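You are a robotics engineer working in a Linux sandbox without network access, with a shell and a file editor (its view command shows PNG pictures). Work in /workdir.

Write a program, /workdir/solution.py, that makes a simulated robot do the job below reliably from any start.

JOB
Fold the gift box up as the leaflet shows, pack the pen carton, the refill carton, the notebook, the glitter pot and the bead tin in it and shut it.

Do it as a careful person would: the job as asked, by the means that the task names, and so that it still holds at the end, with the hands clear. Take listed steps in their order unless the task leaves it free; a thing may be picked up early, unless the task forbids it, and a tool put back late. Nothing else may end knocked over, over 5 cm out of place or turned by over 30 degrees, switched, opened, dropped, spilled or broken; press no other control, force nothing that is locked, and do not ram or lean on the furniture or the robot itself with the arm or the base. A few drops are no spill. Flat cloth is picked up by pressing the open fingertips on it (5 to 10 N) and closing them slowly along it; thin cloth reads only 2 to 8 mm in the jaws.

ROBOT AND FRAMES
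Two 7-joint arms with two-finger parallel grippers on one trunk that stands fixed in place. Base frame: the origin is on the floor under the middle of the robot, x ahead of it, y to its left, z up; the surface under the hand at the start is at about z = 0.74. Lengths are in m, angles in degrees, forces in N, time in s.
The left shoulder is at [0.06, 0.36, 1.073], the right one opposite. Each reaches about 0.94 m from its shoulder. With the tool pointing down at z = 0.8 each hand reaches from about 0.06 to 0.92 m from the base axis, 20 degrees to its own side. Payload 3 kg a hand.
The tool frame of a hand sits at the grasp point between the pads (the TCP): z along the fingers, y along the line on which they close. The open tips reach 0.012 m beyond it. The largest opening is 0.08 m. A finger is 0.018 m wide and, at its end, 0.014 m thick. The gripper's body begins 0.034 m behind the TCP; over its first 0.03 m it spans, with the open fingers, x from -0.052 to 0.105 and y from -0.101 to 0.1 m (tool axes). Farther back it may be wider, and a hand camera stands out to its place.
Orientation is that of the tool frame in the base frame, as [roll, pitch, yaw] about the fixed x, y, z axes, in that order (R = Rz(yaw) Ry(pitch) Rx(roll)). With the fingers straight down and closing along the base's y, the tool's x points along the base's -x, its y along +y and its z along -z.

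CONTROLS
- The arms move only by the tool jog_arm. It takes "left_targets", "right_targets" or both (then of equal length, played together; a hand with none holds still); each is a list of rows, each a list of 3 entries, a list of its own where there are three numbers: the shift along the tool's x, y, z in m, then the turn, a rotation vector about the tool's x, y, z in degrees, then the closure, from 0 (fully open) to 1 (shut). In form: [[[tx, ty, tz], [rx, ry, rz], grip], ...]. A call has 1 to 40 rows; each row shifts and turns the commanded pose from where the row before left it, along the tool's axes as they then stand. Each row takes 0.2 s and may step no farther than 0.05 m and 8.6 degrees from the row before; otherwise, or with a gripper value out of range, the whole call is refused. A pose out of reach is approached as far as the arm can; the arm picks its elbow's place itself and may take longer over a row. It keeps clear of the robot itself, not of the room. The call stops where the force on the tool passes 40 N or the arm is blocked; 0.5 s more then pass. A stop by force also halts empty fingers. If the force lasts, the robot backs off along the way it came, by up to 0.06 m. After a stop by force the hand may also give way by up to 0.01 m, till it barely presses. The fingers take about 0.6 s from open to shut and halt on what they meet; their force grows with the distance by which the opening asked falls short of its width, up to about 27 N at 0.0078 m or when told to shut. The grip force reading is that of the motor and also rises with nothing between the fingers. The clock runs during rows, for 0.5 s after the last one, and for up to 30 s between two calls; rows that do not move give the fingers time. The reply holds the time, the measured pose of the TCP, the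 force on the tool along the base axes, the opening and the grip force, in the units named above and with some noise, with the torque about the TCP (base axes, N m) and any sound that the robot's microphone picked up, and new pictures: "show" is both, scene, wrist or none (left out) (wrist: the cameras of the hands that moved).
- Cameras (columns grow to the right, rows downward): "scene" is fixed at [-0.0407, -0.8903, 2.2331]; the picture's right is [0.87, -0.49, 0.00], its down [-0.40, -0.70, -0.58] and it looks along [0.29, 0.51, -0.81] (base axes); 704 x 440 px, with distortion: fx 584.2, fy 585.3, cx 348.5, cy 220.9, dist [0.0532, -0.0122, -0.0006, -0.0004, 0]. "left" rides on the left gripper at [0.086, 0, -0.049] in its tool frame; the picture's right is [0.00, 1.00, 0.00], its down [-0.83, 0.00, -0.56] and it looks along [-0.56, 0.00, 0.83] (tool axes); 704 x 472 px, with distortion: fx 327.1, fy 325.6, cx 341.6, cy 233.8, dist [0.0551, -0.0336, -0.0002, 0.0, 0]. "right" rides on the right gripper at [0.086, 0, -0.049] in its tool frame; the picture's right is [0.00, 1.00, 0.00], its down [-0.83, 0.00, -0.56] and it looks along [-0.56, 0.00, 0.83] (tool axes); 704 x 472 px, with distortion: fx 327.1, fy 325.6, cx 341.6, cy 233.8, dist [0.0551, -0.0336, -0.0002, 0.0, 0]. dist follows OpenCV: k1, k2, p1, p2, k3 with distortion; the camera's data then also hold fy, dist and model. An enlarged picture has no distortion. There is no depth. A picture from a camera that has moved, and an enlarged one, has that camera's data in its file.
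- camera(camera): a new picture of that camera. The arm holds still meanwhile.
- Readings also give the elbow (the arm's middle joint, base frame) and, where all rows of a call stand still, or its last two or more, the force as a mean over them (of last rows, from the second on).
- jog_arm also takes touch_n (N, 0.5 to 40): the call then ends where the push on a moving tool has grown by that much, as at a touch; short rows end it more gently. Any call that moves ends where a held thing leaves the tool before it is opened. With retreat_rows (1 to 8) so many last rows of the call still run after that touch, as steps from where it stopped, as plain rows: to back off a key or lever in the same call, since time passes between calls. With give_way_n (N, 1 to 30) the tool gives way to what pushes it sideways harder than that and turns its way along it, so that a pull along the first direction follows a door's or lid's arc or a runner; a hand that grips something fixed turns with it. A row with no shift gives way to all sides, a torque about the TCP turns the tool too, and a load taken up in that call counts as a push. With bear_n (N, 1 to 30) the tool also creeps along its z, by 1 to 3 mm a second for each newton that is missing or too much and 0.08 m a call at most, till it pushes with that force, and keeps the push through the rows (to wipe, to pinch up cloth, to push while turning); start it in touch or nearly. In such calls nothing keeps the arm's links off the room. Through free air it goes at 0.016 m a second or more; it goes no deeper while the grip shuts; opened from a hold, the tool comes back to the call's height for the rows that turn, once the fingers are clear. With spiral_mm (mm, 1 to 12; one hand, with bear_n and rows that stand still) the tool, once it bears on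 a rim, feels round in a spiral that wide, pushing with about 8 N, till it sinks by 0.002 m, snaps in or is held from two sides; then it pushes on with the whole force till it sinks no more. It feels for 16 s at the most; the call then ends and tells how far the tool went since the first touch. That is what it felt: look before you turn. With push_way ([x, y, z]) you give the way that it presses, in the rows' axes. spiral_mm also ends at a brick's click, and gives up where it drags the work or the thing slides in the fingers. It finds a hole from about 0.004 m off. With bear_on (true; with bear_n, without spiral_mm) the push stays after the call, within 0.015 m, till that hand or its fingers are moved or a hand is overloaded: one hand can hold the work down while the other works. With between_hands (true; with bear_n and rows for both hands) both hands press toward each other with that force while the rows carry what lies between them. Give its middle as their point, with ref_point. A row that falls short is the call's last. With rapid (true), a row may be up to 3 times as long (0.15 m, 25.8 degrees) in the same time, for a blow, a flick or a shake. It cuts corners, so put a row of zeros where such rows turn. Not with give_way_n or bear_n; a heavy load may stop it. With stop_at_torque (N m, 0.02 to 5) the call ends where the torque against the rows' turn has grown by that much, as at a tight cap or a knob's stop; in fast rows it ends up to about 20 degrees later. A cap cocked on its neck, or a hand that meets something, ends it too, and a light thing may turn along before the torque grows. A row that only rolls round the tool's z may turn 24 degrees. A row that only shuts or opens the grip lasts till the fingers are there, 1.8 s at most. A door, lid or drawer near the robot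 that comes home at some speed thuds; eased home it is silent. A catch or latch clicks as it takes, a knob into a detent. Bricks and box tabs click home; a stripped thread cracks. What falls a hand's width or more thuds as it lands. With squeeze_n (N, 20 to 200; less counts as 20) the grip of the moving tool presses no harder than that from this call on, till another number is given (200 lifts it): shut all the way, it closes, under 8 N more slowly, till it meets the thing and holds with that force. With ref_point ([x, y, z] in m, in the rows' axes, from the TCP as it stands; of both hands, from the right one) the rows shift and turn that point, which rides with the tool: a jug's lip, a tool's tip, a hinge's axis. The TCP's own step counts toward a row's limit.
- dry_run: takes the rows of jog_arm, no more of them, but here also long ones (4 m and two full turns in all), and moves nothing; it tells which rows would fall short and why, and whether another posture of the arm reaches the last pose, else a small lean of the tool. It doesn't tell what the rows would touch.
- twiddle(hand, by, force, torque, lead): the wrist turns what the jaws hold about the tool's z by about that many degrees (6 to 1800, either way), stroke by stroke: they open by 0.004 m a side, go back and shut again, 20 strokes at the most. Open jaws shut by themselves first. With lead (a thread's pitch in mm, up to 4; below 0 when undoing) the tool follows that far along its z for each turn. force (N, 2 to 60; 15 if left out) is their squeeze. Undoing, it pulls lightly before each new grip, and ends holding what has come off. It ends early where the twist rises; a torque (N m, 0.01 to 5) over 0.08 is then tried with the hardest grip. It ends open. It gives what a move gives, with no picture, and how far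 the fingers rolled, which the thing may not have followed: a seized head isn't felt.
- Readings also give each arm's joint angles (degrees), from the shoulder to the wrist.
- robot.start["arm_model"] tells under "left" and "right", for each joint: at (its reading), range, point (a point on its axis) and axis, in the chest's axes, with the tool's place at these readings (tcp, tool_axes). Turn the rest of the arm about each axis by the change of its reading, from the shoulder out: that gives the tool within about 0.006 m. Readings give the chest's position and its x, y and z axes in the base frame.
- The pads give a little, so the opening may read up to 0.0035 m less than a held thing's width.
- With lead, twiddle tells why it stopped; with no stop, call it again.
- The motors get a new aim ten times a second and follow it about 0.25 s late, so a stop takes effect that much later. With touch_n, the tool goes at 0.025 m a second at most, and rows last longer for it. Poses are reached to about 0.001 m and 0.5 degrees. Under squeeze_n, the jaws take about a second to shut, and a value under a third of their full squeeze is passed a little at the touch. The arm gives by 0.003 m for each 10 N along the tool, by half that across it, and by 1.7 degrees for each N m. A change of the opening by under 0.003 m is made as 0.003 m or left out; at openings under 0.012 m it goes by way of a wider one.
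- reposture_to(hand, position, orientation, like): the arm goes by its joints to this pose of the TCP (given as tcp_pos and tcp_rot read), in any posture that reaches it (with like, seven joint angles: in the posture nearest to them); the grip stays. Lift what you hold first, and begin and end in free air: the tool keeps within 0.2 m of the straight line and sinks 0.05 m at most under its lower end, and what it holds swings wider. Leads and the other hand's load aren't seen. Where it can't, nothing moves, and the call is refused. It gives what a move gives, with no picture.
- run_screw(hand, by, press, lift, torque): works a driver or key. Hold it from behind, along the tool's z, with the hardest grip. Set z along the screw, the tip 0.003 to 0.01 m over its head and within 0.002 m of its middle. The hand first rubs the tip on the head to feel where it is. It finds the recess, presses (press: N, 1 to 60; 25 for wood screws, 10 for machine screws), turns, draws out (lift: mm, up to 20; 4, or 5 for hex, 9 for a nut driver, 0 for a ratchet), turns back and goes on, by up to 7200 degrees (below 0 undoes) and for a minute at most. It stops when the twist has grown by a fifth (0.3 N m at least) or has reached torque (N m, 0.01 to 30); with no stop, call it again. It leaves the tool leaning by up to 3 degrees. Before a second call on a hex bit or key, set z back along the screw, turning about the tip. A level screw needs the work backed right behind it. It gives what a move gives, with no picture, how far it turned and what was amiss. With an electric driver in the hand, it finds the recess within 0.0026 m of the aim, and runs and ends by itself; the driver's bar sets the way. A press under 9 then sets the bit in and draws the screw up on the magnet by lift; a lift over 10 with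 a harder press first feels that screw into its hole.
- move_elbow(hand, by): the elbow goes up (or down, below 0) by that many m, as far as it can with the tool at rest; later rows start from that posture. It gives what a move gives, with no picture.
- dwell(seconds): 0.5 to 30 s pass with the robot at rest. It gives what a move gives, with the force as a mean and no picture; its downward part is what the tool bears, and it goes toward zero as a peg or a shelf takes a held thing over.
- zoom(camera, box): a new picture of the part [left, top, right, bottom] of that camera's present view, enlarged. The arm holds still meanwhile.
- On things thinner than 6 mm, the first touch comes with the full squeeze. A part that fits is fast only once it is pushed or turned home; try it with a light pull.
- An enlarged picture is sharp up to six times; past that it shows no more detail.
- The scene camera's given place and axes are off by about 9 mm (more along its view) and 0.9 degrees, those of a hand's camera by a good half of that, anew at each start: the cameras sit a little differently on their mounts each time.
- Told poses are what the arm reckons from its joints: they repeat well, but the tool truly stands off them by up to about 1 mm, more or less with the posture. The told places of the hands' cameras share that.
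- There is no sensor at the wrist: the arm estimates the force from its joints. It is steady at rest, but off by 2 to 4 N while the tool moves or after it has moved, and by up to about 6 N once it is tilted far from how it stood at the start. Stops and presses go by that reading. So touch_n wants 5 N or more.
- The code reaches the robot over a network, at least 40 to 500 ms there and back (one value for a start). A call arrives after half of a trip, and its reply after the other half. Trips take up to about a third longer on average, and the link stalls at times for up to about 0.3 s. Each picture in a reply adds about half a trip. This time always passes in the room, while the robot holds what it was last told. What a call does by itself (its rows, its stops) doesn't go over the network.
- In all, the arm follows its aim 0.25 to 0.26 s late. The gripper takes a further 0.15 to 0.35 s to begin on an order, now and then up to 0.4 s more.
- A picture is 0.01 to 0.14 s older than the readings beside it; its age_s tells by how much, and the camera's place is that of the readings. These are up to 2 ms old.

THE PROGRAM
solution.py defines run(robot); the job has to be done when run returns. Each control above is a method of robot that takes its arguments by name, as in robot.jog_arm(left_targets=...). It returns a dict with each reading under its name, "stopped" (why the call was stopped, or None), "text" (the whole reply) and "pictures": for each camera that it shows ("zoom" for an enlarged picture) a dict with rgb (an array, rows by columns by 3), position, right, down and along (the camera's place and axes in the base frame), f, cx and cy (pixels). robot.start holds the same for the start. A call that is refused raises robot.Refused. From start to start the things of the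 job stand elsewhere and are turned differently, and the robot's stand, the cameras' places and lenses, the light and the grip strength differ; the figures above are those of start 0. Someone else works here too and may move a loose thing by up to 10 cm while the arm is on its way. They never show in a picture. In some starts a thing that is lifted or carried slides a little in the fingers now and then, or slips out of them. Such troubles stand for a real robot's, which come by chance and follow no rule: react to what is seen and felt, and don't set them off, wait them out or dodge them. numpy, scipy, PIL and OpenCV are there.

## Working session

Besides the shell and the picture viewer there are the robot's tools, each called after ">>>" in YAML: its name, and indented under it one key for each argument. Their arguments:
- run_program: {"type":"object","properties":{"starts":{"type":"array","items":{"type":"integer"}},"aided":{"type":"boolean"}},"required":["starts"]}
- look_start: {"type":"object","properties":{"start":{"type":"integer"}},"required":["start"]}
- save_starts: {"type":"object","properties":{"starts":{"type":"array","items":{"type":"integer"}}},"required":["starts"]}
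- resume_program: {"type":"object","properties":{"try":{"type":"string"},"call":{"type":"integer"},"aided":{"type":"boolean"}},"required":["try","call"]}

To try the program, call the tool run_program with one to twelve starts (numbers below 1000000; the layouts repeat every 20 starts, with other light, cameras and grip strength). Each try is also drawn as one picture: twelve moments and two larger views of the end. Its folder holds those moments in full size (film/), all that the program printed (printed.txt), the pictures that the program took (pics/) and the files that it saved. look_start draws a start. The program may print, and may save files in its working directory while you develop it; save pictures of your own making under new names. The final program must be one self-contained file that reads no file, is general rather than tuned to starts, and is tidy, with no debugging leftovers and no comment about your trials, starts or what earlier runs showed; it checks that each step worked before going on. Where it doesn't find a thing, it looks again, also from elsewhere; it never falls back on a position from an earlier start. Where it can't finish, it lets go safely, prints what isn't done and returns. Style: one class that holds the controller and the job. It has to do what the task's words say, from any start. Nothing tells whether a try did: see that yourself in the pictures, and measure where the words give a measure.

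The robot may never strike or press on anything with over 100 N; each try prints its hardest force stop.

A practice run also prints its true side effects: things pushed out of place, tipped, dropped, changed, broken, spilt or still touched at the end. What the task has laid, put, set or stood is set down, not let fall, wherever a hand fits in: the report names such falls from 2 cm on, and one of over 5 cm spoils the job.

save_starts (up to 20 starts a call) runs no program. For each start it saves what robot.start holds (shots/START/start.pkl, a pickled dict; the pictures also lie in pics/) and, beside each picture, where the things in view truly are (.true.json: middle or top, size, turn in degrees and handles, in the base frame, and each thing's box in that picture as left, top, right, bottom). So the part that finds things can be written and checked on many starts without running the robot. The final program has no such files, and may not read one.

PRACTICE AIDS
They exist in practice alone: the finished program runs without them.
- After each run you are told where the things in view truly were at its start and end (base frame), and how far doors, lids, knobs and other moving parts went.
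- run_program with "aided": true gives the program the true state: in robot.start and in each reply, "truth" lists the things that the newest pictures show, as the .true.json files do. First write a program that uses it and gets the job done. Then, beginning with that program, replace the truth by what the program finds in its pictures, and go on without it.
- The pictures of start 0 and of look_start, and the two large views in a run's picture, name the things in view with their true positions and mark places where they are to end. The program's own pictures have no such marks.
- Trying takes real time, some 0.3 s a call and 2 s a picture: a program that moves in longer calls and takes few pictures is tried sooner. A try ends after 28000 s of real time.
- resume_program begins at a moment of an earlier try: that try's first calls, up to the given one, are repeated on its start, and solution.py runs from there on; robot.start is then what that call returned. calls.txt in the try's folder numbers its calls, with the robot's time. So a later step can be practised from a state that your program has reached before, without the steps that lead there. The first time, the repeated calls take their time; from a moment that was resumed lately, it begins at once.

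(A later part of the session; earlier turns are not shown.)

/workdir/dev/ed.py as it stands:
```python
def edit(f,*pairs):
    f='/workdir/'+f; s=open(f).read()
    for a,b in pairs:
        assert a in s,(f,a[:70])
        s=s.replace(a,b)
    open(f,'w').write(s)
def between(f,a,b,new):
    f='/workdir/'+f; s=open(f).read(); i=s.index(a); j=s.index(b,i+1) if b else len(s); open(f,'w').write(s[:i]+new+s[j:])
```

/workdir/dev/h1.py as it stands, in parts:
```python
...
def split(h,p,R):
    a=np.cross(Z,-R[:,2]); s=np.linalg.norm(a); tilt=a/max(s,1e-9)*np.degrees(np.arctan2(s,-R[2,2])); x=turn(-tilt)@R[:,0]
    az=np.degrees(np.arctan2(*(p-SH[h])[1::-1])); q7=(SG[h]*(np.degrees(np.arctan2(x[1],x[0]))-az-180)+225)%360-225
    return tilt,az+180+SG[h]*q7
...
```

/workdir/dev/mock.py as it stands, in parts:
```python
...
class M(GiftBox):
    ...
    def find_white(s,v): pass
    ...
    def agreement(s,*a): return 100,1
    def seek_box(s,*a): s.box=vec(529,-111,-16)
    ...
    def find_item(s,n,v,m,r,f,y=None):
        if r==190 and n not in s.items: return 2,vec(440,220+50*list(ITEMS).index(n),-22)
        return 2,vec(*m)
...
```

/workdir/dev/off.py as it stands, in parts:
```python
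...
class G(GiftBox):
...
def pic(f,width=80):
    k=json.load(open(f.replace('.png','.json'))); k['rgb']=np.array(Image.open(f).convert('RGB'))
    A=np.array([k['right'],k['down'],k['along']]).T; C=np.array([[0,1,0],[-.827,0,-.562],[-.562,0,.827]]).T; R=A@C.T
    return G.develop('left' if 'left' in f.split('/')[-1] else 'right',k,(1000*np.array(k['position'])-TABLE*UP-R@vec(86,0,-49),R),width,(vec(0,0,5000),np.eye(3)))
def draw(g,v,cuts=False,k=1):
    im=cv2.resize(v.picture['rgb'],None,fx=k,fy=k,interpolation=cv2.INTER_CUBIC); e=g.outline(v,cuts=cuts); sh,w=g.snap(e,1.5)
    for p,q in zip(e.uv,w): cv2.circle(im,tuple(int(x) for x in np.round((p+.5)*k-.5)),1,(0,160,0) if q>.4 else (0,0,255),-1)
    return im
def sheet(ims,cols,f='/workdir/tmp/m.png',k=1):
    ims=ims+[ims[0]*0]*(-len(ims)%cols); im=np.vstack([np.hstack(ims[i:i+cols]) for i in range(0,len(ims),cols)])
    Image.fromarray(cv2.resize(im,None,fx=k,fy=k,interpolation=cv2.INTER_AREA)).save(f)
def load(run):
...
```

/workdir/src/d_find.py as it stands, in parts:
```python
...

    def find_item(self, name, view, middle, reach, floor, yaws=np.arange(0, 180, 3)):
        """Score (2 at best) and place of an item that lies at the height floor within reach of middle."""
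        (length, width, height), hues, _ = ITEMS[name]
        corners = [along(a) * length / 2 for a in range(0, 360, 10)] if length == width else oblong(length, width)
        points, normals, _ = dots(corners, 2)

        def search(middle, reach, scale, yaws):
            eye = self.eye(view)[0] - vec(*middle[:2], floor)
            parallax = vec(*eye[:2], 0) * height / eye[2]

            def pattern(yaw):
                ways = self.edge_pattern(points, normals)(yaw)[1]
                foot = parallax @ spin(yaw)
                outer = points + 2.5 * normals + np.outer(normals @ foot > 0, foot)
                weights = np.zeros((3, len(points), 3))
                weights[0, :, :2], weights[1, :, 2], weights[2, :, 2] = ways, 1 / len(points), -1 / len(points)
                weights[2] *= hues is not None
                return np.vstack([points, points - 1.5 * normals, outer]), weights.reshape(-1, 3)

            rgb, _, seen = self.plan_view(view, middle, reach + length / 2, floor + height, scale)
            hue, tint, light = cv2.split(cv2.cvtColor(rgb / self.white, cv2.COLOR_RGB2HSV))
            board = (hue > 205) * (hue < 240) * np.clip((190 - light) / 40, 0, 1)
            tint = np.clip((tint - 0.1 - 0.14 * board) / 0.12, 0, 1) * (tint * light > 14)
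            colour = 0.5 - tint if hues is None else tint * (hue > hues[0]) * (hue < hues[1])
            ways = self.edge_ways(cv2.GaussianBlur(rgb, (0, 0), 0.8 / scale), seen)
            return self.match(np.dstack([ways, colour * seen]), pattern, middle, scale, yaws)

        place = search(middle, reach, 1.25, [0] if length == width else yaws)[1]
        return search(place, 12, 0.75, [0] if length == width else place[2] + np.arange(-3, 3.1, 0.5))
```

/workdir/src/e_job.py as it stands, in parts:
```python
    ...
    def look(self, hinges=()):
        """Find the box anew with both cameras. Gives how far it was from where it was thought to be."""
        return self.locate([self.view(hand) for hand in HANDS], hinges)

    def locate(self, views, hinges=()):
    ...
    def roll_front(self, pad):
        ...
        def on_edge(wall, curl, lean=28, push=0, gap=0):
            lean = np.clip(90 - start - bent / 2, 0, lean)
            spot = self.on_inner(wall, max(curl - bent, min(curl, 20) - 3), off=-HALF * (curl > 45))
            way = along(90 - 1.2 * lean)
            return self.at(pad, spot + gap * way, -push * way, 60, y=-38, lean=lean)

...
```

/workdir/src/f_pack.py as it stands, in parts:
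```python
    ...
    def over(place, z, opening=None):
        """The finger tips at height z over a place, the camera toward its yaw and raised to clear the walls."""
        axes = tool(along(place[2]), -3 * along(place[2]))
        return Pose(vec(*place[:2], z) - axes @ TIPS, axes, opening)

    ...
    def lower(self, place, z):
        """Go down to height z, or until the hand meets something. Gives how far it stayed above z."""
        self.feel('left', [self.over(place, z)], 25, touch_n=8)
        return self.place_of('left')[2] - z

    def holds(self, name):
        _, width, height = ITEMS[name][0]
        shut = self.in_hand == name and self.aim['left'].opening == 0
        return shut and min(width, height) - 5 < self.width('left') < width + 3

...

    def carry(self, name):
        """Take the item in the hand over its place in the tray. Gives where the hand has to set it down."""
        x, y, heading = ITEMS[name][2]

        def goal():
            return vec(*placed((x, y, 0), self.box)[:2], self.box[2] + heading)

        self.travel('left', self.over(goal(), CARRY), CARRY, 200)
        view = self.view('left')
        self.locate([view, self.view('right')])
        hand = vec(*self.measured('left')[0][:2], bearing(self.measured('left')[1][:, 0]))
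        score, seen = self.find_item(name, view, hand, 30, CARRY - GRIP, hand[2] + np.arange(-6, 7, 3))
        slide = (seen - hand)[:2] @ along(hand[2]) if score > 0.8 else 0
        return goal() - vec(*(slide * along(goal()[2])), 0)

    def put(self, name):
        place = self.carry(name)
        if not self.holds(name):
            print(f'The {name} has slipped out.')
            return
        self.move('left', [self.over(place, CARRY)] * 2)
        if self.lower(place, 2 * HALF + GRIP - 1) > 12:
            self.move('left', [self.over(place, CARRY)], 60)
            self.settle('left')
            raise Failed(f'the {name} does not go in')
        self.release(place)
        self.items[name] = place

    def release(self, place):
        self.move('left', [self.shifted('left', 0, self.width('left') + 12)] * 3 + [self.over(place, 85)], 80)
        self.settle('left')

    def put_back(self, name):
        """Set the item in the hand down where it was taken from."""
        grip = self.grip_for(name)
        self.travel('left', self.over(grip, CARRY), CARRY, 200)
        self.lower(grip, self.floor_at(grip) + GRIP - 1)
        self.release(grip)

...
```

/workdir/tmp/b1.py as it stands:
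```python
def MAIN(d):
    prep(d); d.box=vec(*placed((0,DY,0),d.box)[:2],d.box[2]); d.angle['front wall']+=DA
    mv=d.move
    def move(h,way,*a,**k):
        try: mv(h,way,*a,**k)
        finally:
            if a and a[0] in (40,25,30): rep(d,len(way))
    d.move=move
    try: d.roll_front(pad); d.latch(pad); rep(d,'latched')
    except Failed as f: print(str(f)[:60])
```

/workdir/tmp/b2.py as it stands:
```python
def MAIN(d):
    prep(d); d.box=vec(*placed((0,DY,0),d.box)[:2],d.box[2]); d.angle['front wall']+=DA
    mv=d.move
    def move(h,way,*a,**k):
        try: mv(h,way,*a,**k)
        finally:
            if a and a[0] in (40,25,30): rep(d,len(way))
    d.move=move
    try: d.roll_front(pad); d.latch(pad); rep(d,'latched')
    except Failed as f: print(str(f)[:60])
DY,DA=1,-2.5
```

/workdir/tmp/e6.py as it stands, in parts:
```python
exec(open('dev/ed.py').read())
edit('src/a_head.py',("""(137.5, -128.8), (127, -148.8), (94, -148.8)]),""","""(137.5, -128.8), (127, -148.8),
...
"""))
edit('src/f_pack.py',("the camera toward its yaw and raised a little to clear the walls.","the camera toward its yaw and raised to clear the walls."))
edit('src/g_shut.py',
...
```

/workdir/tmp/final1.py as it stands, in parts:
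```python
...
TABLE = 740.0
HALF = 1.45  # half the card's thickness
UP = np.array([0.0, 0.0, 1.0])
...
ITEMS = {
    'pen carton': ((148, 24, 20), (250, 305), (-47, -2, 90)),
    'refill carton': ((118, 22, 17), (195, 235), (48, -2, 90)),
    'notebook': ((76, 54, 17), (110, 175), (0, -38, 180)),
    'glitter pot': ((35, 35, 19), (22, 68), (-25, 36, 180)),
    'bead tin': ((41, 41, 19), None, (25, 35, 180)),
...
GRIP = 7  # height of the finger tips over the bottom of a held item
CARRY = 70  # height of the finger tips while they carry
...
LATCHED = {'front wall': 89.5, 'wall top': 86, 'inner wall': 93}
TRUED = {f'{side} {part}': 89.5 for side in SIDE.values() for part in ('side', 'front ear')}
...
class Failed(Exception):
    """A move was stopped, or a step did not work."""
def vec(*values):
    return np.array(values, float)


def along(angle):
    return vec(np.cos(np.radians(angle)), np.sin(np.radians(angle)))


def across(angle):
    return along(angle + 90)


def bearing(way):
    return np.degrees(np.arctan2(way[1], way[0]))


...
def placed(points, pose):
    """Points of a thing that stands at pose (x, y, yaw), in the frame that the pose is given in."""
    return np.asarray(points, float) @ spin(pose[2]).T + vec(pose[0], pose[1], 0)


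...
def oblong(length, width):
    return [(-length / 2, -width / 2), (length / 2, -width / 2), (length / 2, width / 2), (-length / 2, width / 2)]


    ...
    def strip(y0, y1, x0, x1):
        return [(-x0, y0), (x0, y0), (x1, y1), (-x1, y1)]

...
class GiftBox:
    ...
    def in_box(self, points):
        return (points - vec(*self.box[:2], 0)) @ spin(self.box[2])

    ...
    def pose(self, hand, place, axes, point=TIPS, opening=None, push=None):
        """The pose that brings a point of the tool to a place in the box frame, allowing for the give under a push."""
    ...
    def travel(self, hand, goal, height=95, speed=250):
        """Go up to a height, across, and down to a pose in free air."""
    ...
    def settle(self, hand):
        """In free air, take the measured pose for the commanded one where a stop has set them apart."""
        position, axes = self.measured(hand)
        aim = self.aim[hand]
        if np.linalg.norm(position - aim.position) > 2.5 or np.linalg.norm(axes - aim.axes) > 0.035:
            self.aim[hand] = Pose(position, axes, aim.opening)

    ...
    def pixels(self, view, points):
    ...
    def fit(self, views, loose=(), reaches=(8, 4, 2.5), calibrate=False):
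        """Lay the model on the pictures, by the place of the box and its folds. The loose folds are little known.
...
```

```bash
cd /workdir; cat > tmp/o1.py <<'E'
exec(open('dev/off.py').read())
P='runs/105_start127/pics/'
g=G(); g.angle.update(TRUED,**LATCHED); g.angle.update({'near back ear':88,'far back ear':86,'back wall':42,'lid':9,'flap':60,'near wing':88,'far wing':88})
g.find_white(pic(P+'002_left.png'))
v=pic(P+'339_left.png',24); hand=vec(*v.pose[0][:2],bearing(v.pose[1][:,0])); g.box=vec(*placed((47,2,0),(hand[0],hand[1],hand[2]-90))[:2],hand[2]-90); print(g.box)
ims=[]
for n,m in ((339,340),(348,349),(360,361),(369,370),(378,379)):
    v=pic(P+f'{n}_left.png',24); w=pic(P+f'{m}_right.png'); w.other=v.pose; g.locate([v,w])
    hand=vec(*v.pose[0][:2],bearing(v.pose[1][:,0]))
    sc,seen=g.find_item('pen carton',v,hand,30,CARRY-GRIP,hand[2]+np.arange(-6,7,3))
    print(n,g.box,g.in_box(vec(*hand[:2],0)),round(sc,2),(seen-hand)[:2]@along(hand[2]),(seen-hand)[:2]@across(hand[2]),g.agreement([v,w]))
    im=draw(g,v)
    for s,c in ((0,(255,255,0)),((seen-hand)[:2]@along(hand[2]),(0,255,0))):
        for z in (83,):
            q=placed([(x+s,y,z) for x,y in oblong(148,24)],hand); cv2.polylines(im,[np.int32(g.pixels(v,q))],True,c,1)
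    ims.append(im)
for n in (354,385):
    v=pic(P+f'{n}_left.png',54); g.locate([v]); sc,p=g.find_item('pen carton',v,placed((-47,0,0),g.box),60,2.9); print(n,g.box,sc,g.in_box(vec(*p[:2],0)))
ims.append(draw(g,v))
sheet(ims,3,k=0.85)
E
python3 tmp/o1.py
```

```text
[ 507.15 -118.59   -6.37]
339 [ 510.72 -125.32   -6.38] [-51.29   4.28   0.  ] 0.7 11.013681856618135 3.870408500559151 (np.int64(74), np.float64(0.3756345177664975))
348 [ 511.19 -125.65   -6.78] [-52.3    4.25   0.  ] 0.72 11.80148172311505 3.5008969049347156 (np.int64(130), np.float64(0.5882352941176471))
360 [ 505.43 -124.25   -6.15] [-47.28   5.4    0.  ] 0.72 0.6182256511071849 4.474823688628759 (np.int64(143), np.float64(0.6271929824561403))
369 [ 504.8  -123.56   -5.8 ] [-51.7    3.48   0.  ] 0.71 0.45707214042317396 4.191936910122692 (np.int64(205), np.float64(0.779467680608365))
378 [ 505.08 -123.8    -5.97] [-52.5    2.24   0.  ] 0.71 10.27630166956977 3.9438400063894 (np.int64(165), np.float64(0.6991525423728814))
354 [ 507.04 -119.73   -6.44] 1.067863941192627 [-48.77 -14.41   0.  ]
385 [ 501.92 -116.89   -5.62] 1.1047868728637695 [-48.97   3.45   0.  ]
```

View /workdir/tmp/m.png

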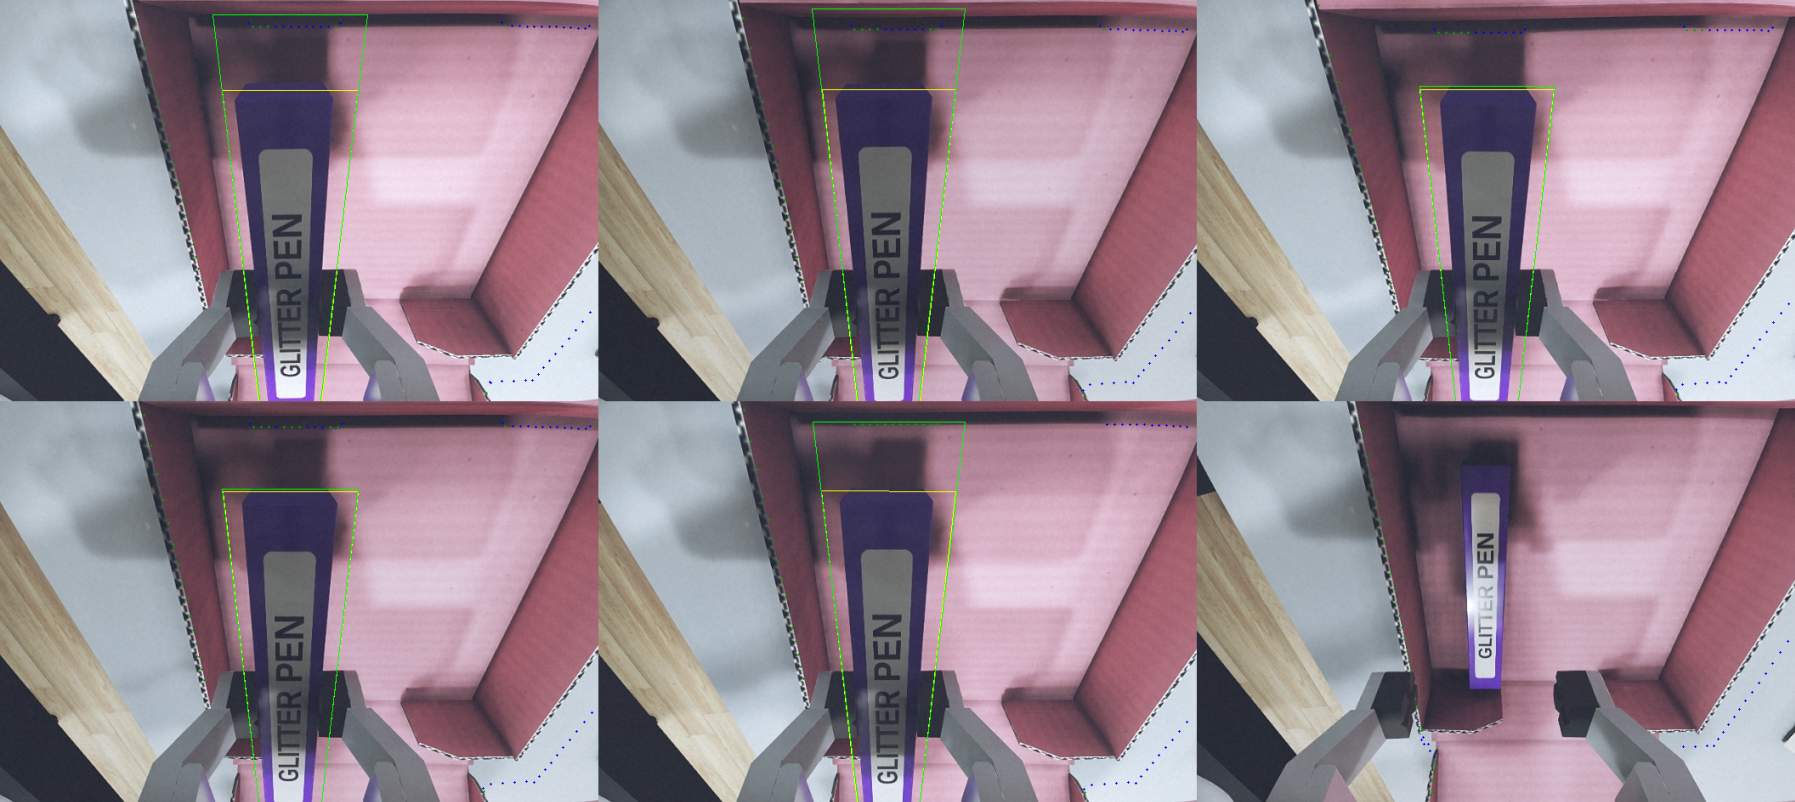

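```bash
cd /workdir; python3 - <<'E'
import json,glob
seen={}
for f in sorted(glob.glob('shots/*/pics/*.true.json')):
    T=json.load(open(f))
    T=T if isinstance(T,list) else T.get('things',T)
    for t in T:
        if any(k in t['name'] for k in ('carton','notebook','pot','tin')) and 'size' in t:
            seen.setdefault(t['name'],{}).setdefault(tuple(t['size']),set()).add(f.split('/')[1])
for n,v in seen.items(): print(n,{k:sorted(s,key=int)[:20] for k,s in v.items()})
E
grep -h "item" runs/098_*/log.txt | grep "r 30" | cut -c1-120 | sort -k3,3 | head -50
```

```text
pen carton {(0.148, 0.024, 0.02): ['0', '1', '2', '3', '4', '5', '6', '7', '8', '9', '10', '11', '12', '13', '14', '15', '16', '17', '18', '19']}
refill carton {(0.118, 0.022, 0.017): ['0', '1', '2', '3', '4', '5', '6', '7', '8', '9', '10', '11', '12', '13', '14', '15', '16', '17', '18', '19']}
notebook {(0.054, 0.076, 0.017): ['0', '1', '2', '3', '4', '5', '6', '7', '8', '9', '10', '11', '12', '13', '14', '15', '16', '17', '18', '19']}
glitter pot {(0.035, 0.035, 0.019): ['0', '1', '2', '3', '4', '5', '6', '7', '8', '9', '10', '11', '12', '13', '14', '15', '16', '17', '18', '19']}
bead tin {(0.041, 0.041, 0.019): ['0', '1', '2', '3', '4', '5', '6', '7', '8', '9', '10', '11', '12', '13', '14', '15', '16', '17', '18', '19']}
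  item 359 bead r 30 fl 63 1.01 [22.9 36.8] [-3.1  2.1] -3 -2 0 w40.7
  item 381 bead r 30 fl 63 1.00 [29.2 35.9] [-0.2 -0.5] -11 0 0 w40.4
  item 392 bead r 30 fl 63 0.95 [23.4 34.1] [-2.9 -1. ] -8 0 0 w40.3
  item 403 bead r 30 fl 63 0.98 [22.5 33.6] [-3.8 -1.3] 27 0 0 w40.2
  item 441 bead r 30 fl 63 0.99 [24.7 36.9] [-1.7  2.3] 0 0 0 w40.1
  item 506 bead r 30 fl 63 1.02 [22.9 32.5] [-2.1 -0.5] -29 0 0 w40.6
  item 346 glit r 30 fl 63 0.83 [-24.7  34.8] [-2.2  2.5] -3 0 0 w34.6
  item 368 glit r 30 fl 63 0.57 [-21.4  36.1] [1.4 1.8] -11 2 0 w34.4
  item 379 glit r 30 fl 63 0.59 [-26.4  33.3] [-3.9  0.5] -8 -2 0 w34.6
  item 390 glit r 30 fl 63 0.95 [-26.6  33. ] [-2.2 -1.2] 27 0 0 w34.3
  item 428 glit r 30 fl 63 0.70 [-22.3  37.3] [1.6 2.1] 1 2 0 w34.2
  item 493 glit r 30 fl 63 0.94 [-26.7  34.2] [-1.6 -0.2] -29 0 0 w34.7
  item 333 note r 30 fl 63 1.06 [ -2.9 -38.4] [-2.1  1.5] 0 0 0 w53.2
  item 355 note r 30 fl 63 0.70 [ -1.3 -21.6] [-1.9 13.3] 0 0 0 w53.2
  item 366 note r 30 fl 63 1.01 [ -1.4 -39.2] [-1.3 -0.3] 0 0 0 w53.2
  item 377 note r 30 fl 63 0.72 [-12.8 -40.3] [-13.1  -2.5] -2 -2 0 w53.0
  item 415 note r 30 fl 63 1.24 [  0.3 -36. ] [-0.5  2. ] 0 0 0 w53.1
  item 480 note r 30 fl 63 1.18 [ -1.  -37.4] [-0.5 -0.8] 0 0 0 w53.4
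  item 297 pen  r 30 fl 63 0.60 [-43.9   6.6] [2.2 3.1] 1 0 0 w21.7
  item 319 pen  r 30 fl 63 0.45 [-45.9   6.7] [ 0.5 11.7] 0 0 0 w22.2
  item 330 pen  r 30 fl 63 0.74 [-46.4   6.1] [1.4 2.9] 2 0 0 w22.0
  item 341 pen  r 30 fl 63 0.69 [-45.6   2.3] [1.  1.7] 2 0 0 w22.6
  item 379 pen  r 30 fl 63 0.65 [-44.3  12.7] [ 2.2 14.2] 2 0 0 w21.8
  item 444 pen  r 30 fl 63 0.93 [-45.3   5.8] [1.9 3.2] 1 0 0 w23.0
  item 315 refi r 30 fl 63 0.93 [50.8  3.9] [1.6 6.7] 1 0 0 w20.5
  item 337 refi r 30 fl 63 0.81 [46.   5.3] [-1.4  5.4] -2 0 0 w20.4
  item 348 refi r 30 fl 63 1.08 [47.6  1.4] [0.3 3.4] 2 0 0 w20.5
  item 359 refi r 30 fl 63 0.87 [49.4  3.3] [1.9 5. ] 3 0 0 w20.7
  item 397 refi r 30 fl 63 1.03 [49.4  4.1] [1.9 7.1] 1 0 0 w20.6
  item 462 refi r 30 fl 63 1.18 [49.5  2.5] [1.6 3.4] 1 0 0 w21.0
```

```bash
cd /workdir; cat > tmp/cal.py <<'E'
def calib(P):
    fs=sorted(f for f in glob.glob(P+'*.png') if 'scene' not in f and not f.split('/')[-1].startswith('000'))[:8]
    g=G(); g.box=vec(500,-130,0); V=[pic(f) for f in fs]
    g.seek_box(V[:2],220,45); g.fit(V[:2],reaches=(14,8,5)); g.fit(V,reaches=(14,8,4,2.5,2.5),calibrate=True); g.find_white(V[0])
    print('cal',g.box,g.mount,[round(g.agreement([v])[1],2) for v in V]); return g
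E
sed -i 's/^g=G(); g.angle/exec(open("tmp\/cal.py").read()); g=calib(P); g.angle/' tmp/o1.py; python3 tmp/o1.py; python3 - <<'E'
import pickle,glob,numpy as np
np.set_printoptions(precision=1,suppress=True)
for f in sorted(glob.glob('/workdir/runs/098*/dev.pkl')+glob.glob('/workdir/runs/106*/dev.pkl')):
    D=pickle.load(open(f,'rb')); print(f[-21:-8],D['log'][0]['mount'])
E
```

```text
cal [ 590.19 -208.4    -7.98] {'left': array([ 0.74,  3.59, -9.8 , -0.46,  0.25,  0.14]), 'right': array([ 1.25,  1.88,  3.21, -0.26,  0.35, -0.27])} [np.float64(1.0), np.float64(0.99), np.float64(0.98), np.float64(0.98), np.float64(0.99), np.float64(1.0), np.float64(0.99), np.float64(1.0)]
[ 507.15 -118.59   -6.37]
339 [ 507.34 -123.53   -6.3 ] [-47.73   2.95   0.  ] 0.89 14.181633488434082 18.310858024672818 (np.int64(96), np.float64(0.4682926829268293))
348 [ 507.34 -123.68   -6.45] [-48.22   3.03   0.  ] 0.87 14.198933572094772 17.61878359635648 (np.int64(138), np.float64(0.6133333333333333))
360 [ 501.54 -122.3    -5.81] [-43.18   4.14   0.  ] 0.9 12.631601122638557 18.185815986052326 (np.int64(153), np.float64(0.6510638297872341))
369 [ 501.25 -121.81   -5.71] [-47.99   2.18   0.  ] 0.87 13.382197316389648 18.057492765752773 (np.int64(240), np.float64(0.8955223880597015))
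378 [ 501.51 -121.97   -5.62] [-48.76   1.09   0.  ] 0.78 14.172808549072586 17.411569367272296 (np.int64(207), np.float64(0.8483606557377049))
354 [ 507.21 -117.56   -6.14] 1.7029130458831787 [-48.08 -16.84   0.  ]
385 [ 502.69 -116.18   -5.68] 1.725719690322876 [-48.83 -10.61   0.  ]
/098_start100 {'left': array([0.1, 3.2, 4.2, 0.1, 0.4, 0.2]), 'right': array([ 2.2, -0.3, -2.7, -0.1,  0.2,  0.5])}
/098_start101 {'left': array([-1. , -3.9,  4.3, -0.2,  0.3,  0.1]), 'right': array([-0. ,  0. ,  9.8,  0.1,  0.3,  0.2])}
/098_start104 {'left': array([ 0.7,  0.6, -8.6, -0.2, -0.5,  0.4]), 'right': array([ 0.5,  0.8, -9.2, -0. ,  0.2, -0.1])}
/098_start110 {'left': array([ 1.4, -2.1,  5.6, -0.2, -0.1, -0.3]), 'right': array([ 3.7,  3.3,  2.9, -0.1,  0.5,  0.5])}
/098_start112 {'left': array([ 3.1, -4.4, -2.2,  0.4, -0.3,  0.2]), 'right': array([ 2.8,  6.1,  3.7, -0.1,  0.1, -0.4])}
/098_start113 {'left': array([ 0.6,  3.3, -1.6, -0.1, -0.3,  0.2]), 'right': array([ 0.5,  3.1, -3.3, -0.4, -0.3,  0.2])}
/098_start114 {'left': array([ 8.1, -0.5, -0.4, -0.4,  0.4, -0.3]), 'right': array([-2.7, -5.6,  5.2, -0.3, -0.6, -0.1])}
/098_start115 {'left': array([-4.4,  1.7, -9.6,  0. ,  0.5,  0.4]), 'right': array([ -3.6,  -1.6, -15.2,  -0. ,   0.4,   0.1])}
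/098_start118 {'left': array([ 2.7, -4.7,  4.4,  0.4, -0.3,  0.5]), 'right': array([-3.6,  1. , -5.3,  0.4,  0.6, -0.1])}
/098_start119 {'left': array([  3.2,   1.5, -13.8,   0.1,  -0.2,   0.2]), 'right': array([ 3.5,  0.8, -2. , -0.5,  0.5, -0.5])}
/106_start121 {'left': array([-5.1,  5.6,  5.1,  0.3, -0.1, -0.2]), 'right': array([-4.8,  1.9,  3.1, -0.4,  0.3, -0.4])}
/106_start129 {'left': array([-3.8, -4.8, -1.2, -0.7,  0. , -0.8]), 'right': array([-5. , -0.8, -5.2,  0. ,  0.3,  0. ])}
/106_start141 {'left': array([ 1.5, -3.5,  5.1, -0.1,  0.3,  0.5]), 'right': array([ 2.9, -2.6,  5.5,  0.1,  0.2,  0. ])}
/106_start149 {'left': array([-4.5, -0.7, -0.1, -0.3, -0.1,  0.3]), 'right': array([ 2.8,  3.3,  9.8, -0.6, -0.3,  0.1])}
```

View /workdir/tmp/m.png

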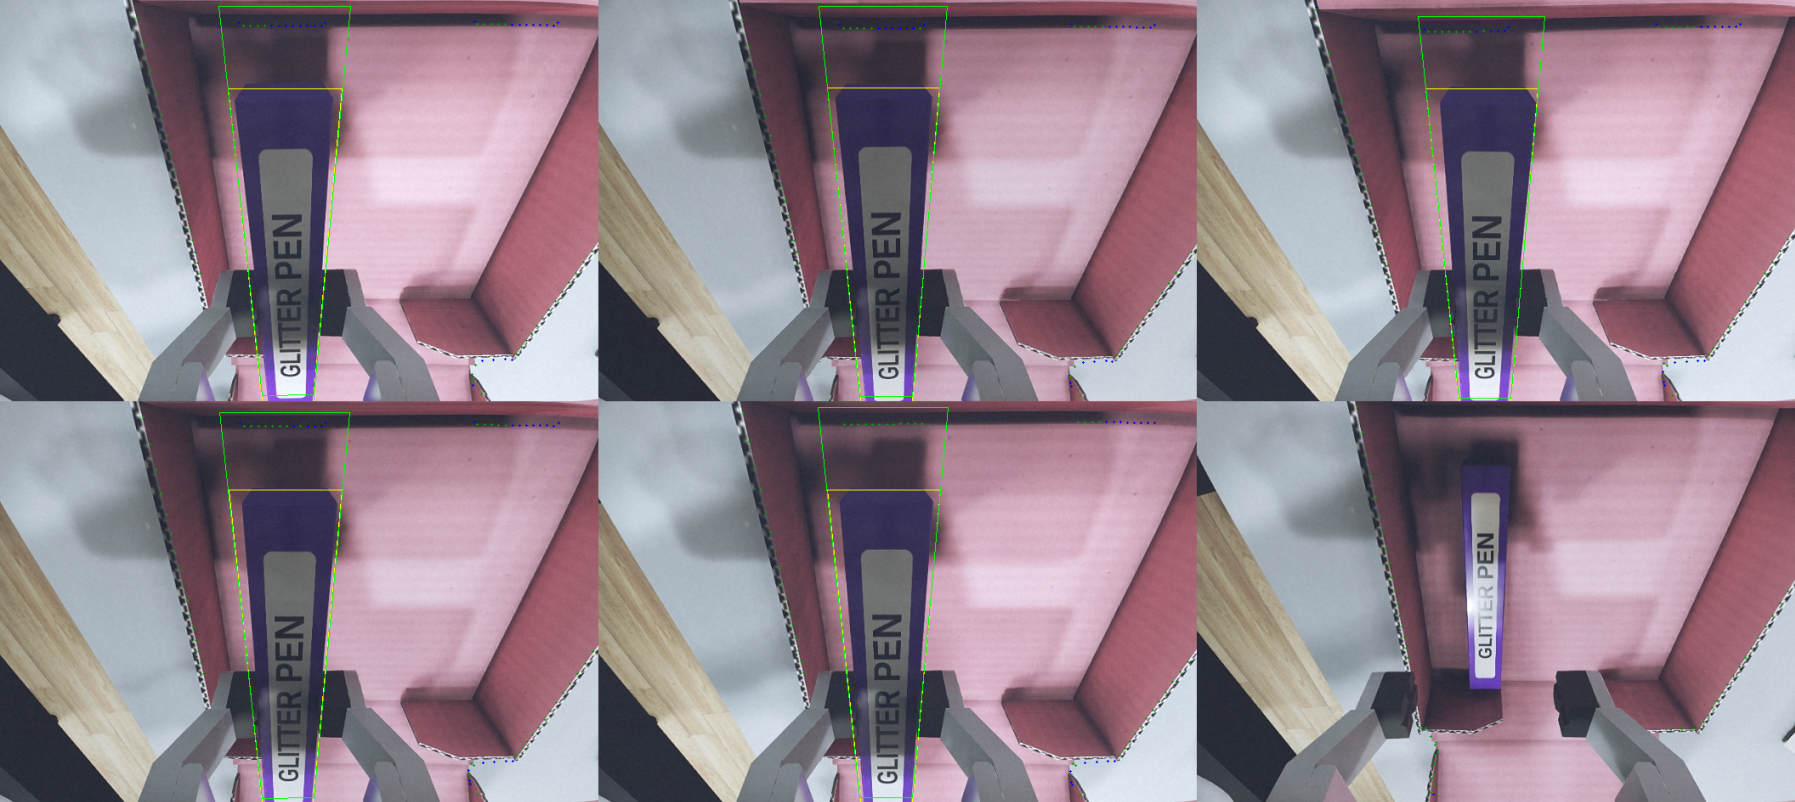

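```bash
cd /workdir; cat > tmp/o2.py <<'E'
exec(open('dev/off.py').read())
rows=[]
for f in sorted(glob.glob('/workdir/runs/*/dev.pkl')):
    try: D=pickle.load(open(f,'rb'))
    except Exception: continue
    for r in D.get('ilog',[]):
        if r['reach']==30 and r['truth']:
            pos,ax=r['view'][2]; c=1000*vec(*r['truth']['centre'])-TABLE*UP; d=(c-pos)@ax
            rows.append((f[-21:-8],r['name'][:4],d,r['view'][3]))
print(len(rows))
A=np.array([r[2] for r in rows]); print(np.percentile(A,[5,50,95],axis=0))
for r in rows:
    if abs(r[2][0])>3.5 or abs(r[2][2]-10)>4: print(r)
E
python3 tmp/o2.py; grep -l "slipped" runs/*/printed.txt
```

```text
85
[[-4.12 -0.57  7.54]
 [-1.54  0.06  9.79]
 [ 1.01  0.81 11.46]]
('s/087_start54', 'pen ', array([-1.2 ,  0.12,  5.85]), 23.099999999999998)
('s/087_start54', 'glit', array([-4.07, -0.03, 10.09]), 34.7)
('s/087_start54', 'bead', array([-3.99,  0.27, 10.59]), 40.5)
('s/091_start62', 'pen ', array([ 2.5 , -1.01,  3.11]), 23.400000000000002)
('s/091_start63', 'glit', array([-4.9 ,  0.4 ,  9.86]), 34.6)
('s/097_start91', 'glit', array([-4.14,  0.16,  9.79]), 34.8)
('s/097_start91', 'bead', array([-5.38,  0.21,  9.24]), 40.7)
('s/097_start93', 'bead', array([-4.69,  0.13,  8.77]), 40.5)
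('/098_start110', 'glit', array([-3.81, -0.22,  7.31]), 34.4)
('/098_start110', 'bead', array([-6.1 ,  0.95,  8.39]), 40.4)
```

```bash
cd /workdir; python3 - <<'E'
exec(open('dev/ed.py').read())
between('src/f_pack.py',"    def carry(self, name):","    def release(self, place):",'''    def put(self, name):
        """Carry the item in the hand to its place in the tray. One that meets the rim goes back, to be taken anew."""
        x, y, heading = ITEMS[name][2]

        def goal():
            return vec(*placed((x, y, 0), self.box)[:2], self.box[2] + heading)

        self.travel('left', self.over(goal(), CARRY), CARRY, 200)
        self.look()
        if not self.holds(name):
            print(f'The {name} has slipped out.')
            return
        self.move('left', [self.over(goal(), CARRY)] * 2)
        if self.lower(goal(), 2 * HALF + GRIP - 1) > 12:
            self.move('left', [self.over(goal(), CARRY)], 60)
            self.settle('left')
            self.put_back(name)
            raise Failed(f'the {name} does not go in')
        self.release(goal())
        self.items[name] = goal()

''')
edit('src/d_find.py',("def find_item(self, name, view, middle, reach, floor, yaws=np.arange(0, 180, 3)):","def find_item(self, name, view, middle, reach, floor):"),
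("[0] if length == width else yaws)[1]","[0] if length == width else range(0, 180, 3))[1]"))
E
grep -n "def release" -B3 -A3 src/f_pack.py
(cat tmp/b1.py; echo "DY,DA=0,2") > tmp/b2.py; python3 tmp/mk_roll.py tmp/b2.py; P=runs/105_start122;  python3 tmp/mont.py tmp/m.png 3 0.85 $P/film/0[5-9]* $P/film/1*
```

```text
112-        self.release(goal())
113-        self.items[name] = goal()
114-
115:    def release(self, place):
116-        self.move('left', [self.shifted('left', 0, self.width('left') + 12)] * 3 + [self.over(place, 85)], 80)
117-        self.settle('left')
118-
```

>>> resume_program:
  try: "105_start129"
  call: 160
  aided: true

```text
start 129: the program ran to its end; ended at 371 s after 20 calls; force stops 0; side effects: gift box is still touched; gift box right side is still touched; picture: runs/115_start129/film.png
truly, at the start (base frame, m): gift box middle [0.523, -0.038, 0.741], turned -159.0 degrees; pen carton middle [0.573, 0.33, 0.768], turned -94.0 degrees; gift box inside top [0.524, -0.039, 0.743], turned -159.0 degrees; refill carton middle [0.517, 0.342, 0.766], turned -91.0 degrees; notebook middle [0.425, 0.383, 0.766], turned -88.0 degrees; glitter pot middle [0.447, 0.29, 0.767], turned -92.0 degrees; bead tin middle [0.372, 0.292, 0.767], turned -92.0 degrees; gift box front wall middle [0.479, 0.075, 0.741], turned to -0.0 degrees (shut 90.0, open 0.0); gift box wall top middle [0.469, 0.1, 0.741], turned to -0.0 degrees (shut 90.0, open 0.0); gift box inner wall middle [0.46, 0.125, 0.741], turned to 0.0 degrees (shut 90.0, open 0.0); gift box right front ear middle [0.371, 0.034, 0.741], turned to -0.0 degrees (shut 90.0, open 0.0); gift box left front ear middle [0.586, 0.118, 0.741], turned to -0.0 degrees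 (shut 90.0, open 0.0); order board middle [0.468, 0.334, 0.749], turned -92.0 degrees; gift box right side middle [0.416, -0.08, 0.741], turned to 0.0 degrees (shut 90.0, open 0.0); gift box left side middle [0.631, 0.004, 0.741], turned to 0.0 degrees (shut 90.0, open 0.0); gift box back wall middle [0.567, -0.15, 0.741], turned to -0.0 degrees (shut 90.0, open 0.0)
truly, at the end (base frame, m): gift box middle [0.518, -0.031, 0.741], turned 177.0 degrees; gift box inside top [0.518, -0.033, 0.743], turned 177.0 degrees; bead tin middle [0.372, 0.292, 0.767], turned -92.0 degrees; gift box wall top middle [0.522, 0.062, 0.79], turned to 88.5 degrees (shut 90.0, open 0.0); gift box back wall middle [0.512, -0.152, 0.741], turned to 0.2 degrees (shut 90.0, open 0.0); gift box front wall middle [0.522, 0.065, 0.766], turned to 89.4 degrees (shut 90.0, open 0.0); gift box right back ear middle [0.448, -0.122, 0.766], turned to 89.0 degrees (shut 90.0, open 0.0); gift box left back ear middle [0.578, -0.13, 0.766], turned to 84.4 degrees (shut 90.0, open 0.0); gift box right front ear middle [0.46, 0.065, 0.766], turned to 89.6 degrees (shut 90.0, open 0.0); gift box right side middle [0.426, -0.027, 0.766], turned to 89.6 degrees (shut 90.0, open 0.0); gift box left side middle [0.609, -0.036, 0.766], turned to 89.5 degrees (shut 90.0, open 0.0); gift box lid middle [0.506, -0.267, 0.742], turned to -0.2 degrees (shut 90.0, open 0.0); gift box right lid wing middle [0.4, -0.265, 0.742], turned to 0.0 degrees (shut 90.0, open 0.0); gift box left lid wing middle [0.612, -0.276, 0.742], turned to 0.0 degrees (shut 90.0, open 0.0); gift box lid flap middle [0.501, -0.378, 0.741], turned to 0.0 degrees (shut 90.0, open 0.0); order board middle [0.468, 0.334, 0.749], turned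 -92.0 degrees
truly, parts that move: gift box front wall turns from 90 (shut) to 0 (open) degrees: -0 at the start, -0 to 89.8 on the way, 89.4 at the end; gift box wall top turns from 90 (shut) to 0 (open) degrees: -0 at the start, -0 to 89.5 on the way, 88.5 at the end; gift box inner wall turns from 90 (shut) to 0 (open) degrees: 0 at the start, 0 to 108.4 on the way, 90.7 at the end; gift box right front ear turns from 90 (shut) to 0 (open) degrees: -0 at the start, -0 to 89.6 on the way, 89.6 at the end; gift box left front ear turns from 90 (shut) to 0 (open) degrees: -0 at the start, -0 to 90 on the way, 90 at the end; gift box right side turns from 90 (shut) to 0 (open) degrees: 0 at the start, 0 to 89.7 on the way, 89.6 at the end; gift box left side turns from 90 (shut) to 0 (open) degrees: 0 at the start, 0 to 89.8 on the way, 89.5 at the end; gift box back wall turns from 90 (shut) to 0 (open) degrees: -0 at the start, -0 to 0.4 on the way, 0.2 at the end
[518. -34.  -3.] {'floor': 0, 'fw': 46, 'wt': 1, 'iw': 1, 'bw': 0, 'lid': 0, 'flap': 0, 'ns': 86, 'nfe': 83, 'nbe': 89, 'nwing': 0, 'fs': 84, 'ffe': 81, 'fbe': 85, 'fwing': 0}
8 [-43.8  66.9] [ 0.6 -0.3  4.3] [0. 0.] fw 80 wt 68 iw 15 nfe 88 ffe 90 ns 86 fs 82
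5 [-42.4  31.9] [-1.3 -6.4  4.7] [0. 0.] fw 82 wt 67 iw 62 nfe 89 ns 90 fs 90
5 [-14.7  24.1] [-0.5 -4.9 -1.9] [0. 0.] fw 90 wt 70 iw 108 nfe 90 ns 90 fs 90
latched [-26.3  69.3] [-0.9  0.2 -0.1] [-0.2  3. ] fw 89 wt 88 iw 91 nfe 90 ns 90 fs 90
end 88 MB 20 370 rt 56
```

View /workdir/tmp/m.png

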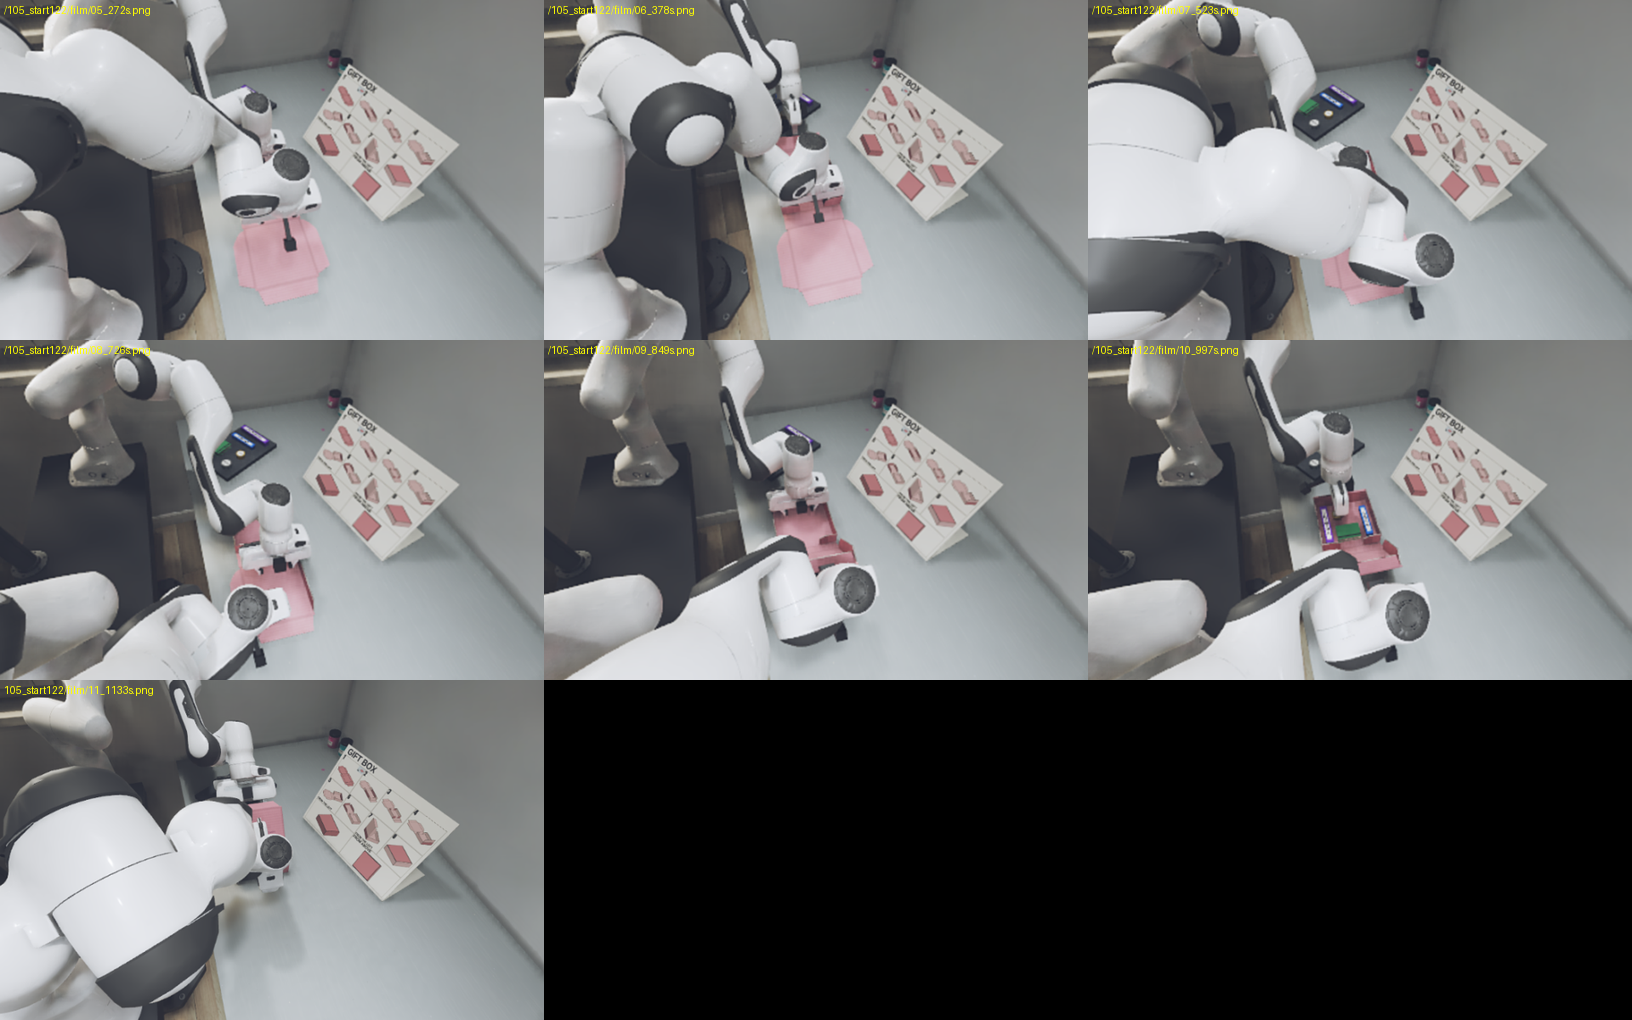

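```bash
cd /workdir; sed -i 's/-push \* way, 60, y=-38, lean=lean)/-push * way, 60, y=-37.5, lean=lean)/' src/e_job.py; python3 - <<'E'
import glob,pickle,numpy as np
np.set_printoptions(precision=0,suppress=True,linewidth=200)
for f in sorted(glob.glob('/workdir/runs/09[6-9]*/joints.txt')+glob.glob('/workdir/runs/10[0-4]*/joints.txt')):
    L=[l.strip().split('|') for l in open(f)]
    try: D=pickle.load(open(f.replace('joints.txt','dev.pkl'),'rb'))
    except: continue
    best={}
    for l in L:
        e=np.array(l[4].split(),float)
        if l[0] not in best or e[1]>best[l[0]][0][1]: best[l[0]]=(e,l[3],l[1])
    box=D['log'][-1]['box'] if D['log'] else None
    t=max(best,key=lambda k:best[k][0][1])
    print(f[-23:-11],box,'shut:',best.get('shut the lid'),'| max',t,best[t][0])
E
tail -40 runs/105_start122/calls.txt | tr '\n' ';'
```

```text
/096_start79 [ 359. -163.    5.] shut: None | max fold the near side [ 152.  307. 1381.]
/097_start80 [520. -83. -21.] shut: None | max fold the near side [ 346.  411. 1223.]
/097_start81 [ 460. -149.   -1.] shut: None | max fold the near side [ 261.  379. 1329.]
/097_start84 [ 458. -214.    6.] shut: None | max find the card [  52.  356. 1400.]
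/097_start86 [ 490. -114.    3.] shut: (array([ 238.,  303., 1341.]), '5 21 29 134 84 22 -135', '604') | max fold the far side [ 275.  393. 1317.]
/097_start89 [534. -56.  10.] shut: None | max fold the far side [ 260.  461. 1310.]
/097_start91 [554. -21.   1.] shut: (array([ 270.,  397., 1320.]), '-25 29 44 132 51 23 -123', '627') | max fold the far side [ 270.  448. 1307.]
/097_start92 [593. -26. -11.] shut: None | max fold the front ears [ 336.  382. 1247.]
/097_start93 [593.  -6. -21.] shut: (array([ 330.,  530., 1144.]), '-46 71 67 104 -30 50 -84', '706') | max shut the lid [ 330.  530. 1144.]
/097_start95 [ 412. -132.   11.] shut: None | max find the card [  54.  354. 1398.]
/097_start99 [ 370. -165.    5.] shut: None | max find the card [  53.  354. 1398.]
098_start100 [532. -78.  -7.] shut: None | max fold the front ears [ 287.  420. 1298.]
098_start101 [ 464. -127.    1.] shut: None | max fold the near side [ 267.  377. 1325.]
098_start104 [ 468. -119.    1.] shut: (array([ 308.,  459., 1258.]), '-37 46 59 144 -19 -1 -60', '527') | max shut the lid [ 308.  459. 1258.]
098_start110 [569. -67.  -4.] shut: (array([ 311.,  446., 1263.]), '-33 44 54 125 13 20 -97', '406') | max shut the lid [ 311.  446. 1263.]
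098_start112 [579. -32.  -3.] shut: (array([ 303.,  464., 1262.]), '-38 45 55 126 10 21 -96', '375') | max shut the lid [ 303.  464. 1262.]
098_start113 [587. -10.  -2.] shut: None | max fold the near side [ 327.  420. 1251.]
098_start114 [585. -13.  -2.] shut: (array([ 294.,  446., 1285.]), '-35 39 51 126 25 23 -107', '458') | max shut the lid [ 294.  446. 1285.]
098_start115 [ 428. -231.    6.] shut: None | max fold the near side [ 203.  372. 1366.]
098_start118 [556. -75.  -2.] shut: (array([ 312.,  471., 1247.]), '-38 49 58 130 -2 14 -82', '424') | max shut the lid [ 312.  471. 1247.]
098_start119 [ 380. -147.   -2.] shut: (array([ 306.,  426., 1278.]), '-31 43 62 153 -6 -9 -67', '414') | max shut the lid [ 306.  426. 1278.]
099_start113 [586. -25.  -2.] shut: None | max raise [ 318.  280. 1254.]
101_start115 [ 427. -216.    6.] shut: None | max x [ 215.  262. 1343.]
102_start115 [ 427. -216.    6.] shut: None | max x [ 215.  262. 1343.]
103_start115 [ 427. -216.    6.] shut: None | max x [ 215.  262. 1343.]
104_start101 [ 424. -125.   -2.] shut: None | max fold the flap [ 199.  306. 1363.]
464 1046.1 s jog_arm;465 1051.0 s jog_arm;466 1054.1 s jog_arm;467 1056.8 s jog_arm;468 1058.0 s jog_arm;469 1060.4 s jog_arm;470 1066.0 s jog_arm;471 1066.5 s camera;472 1067.1 s camera;473 1067.8 s camera;474 1068.5 s camera;475 1072.2 s jog_arm;476 1072.6 s camera;477 1073.3 s camera;478 1076.8 s jog_arm;479 1078.7 s jog_arm;480 1083.2 s jog_arm;481 1086.9 s jog_arm;482 1090.1 s jog_arm;483 1092.4 s jog_arm;484 1093.8 s jog_arm;485 1096.2 s jog_arm;486 1101.8 s jog_arm;487 1102.2 s camera;488 1102.8 s camera;489 1103.6 s camera;490 1104.2 s camera;491 1108.2 s jog_arm;492 1108.6 s camera;493 1109.3 s camera;494 1112.6 s jog_arm;495 1114.6 s jog_arm;496 1118.9 s jog_arm;497 1122.5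 s jog_arm;498 1125.5 s jog_arm;499 1127.6 s jog_arm;500 1128.9 s jog_arm;501 1130.2 s jog_arm;502 1131.6 s jog_arm;503 1132.9 s jog_arm;
```

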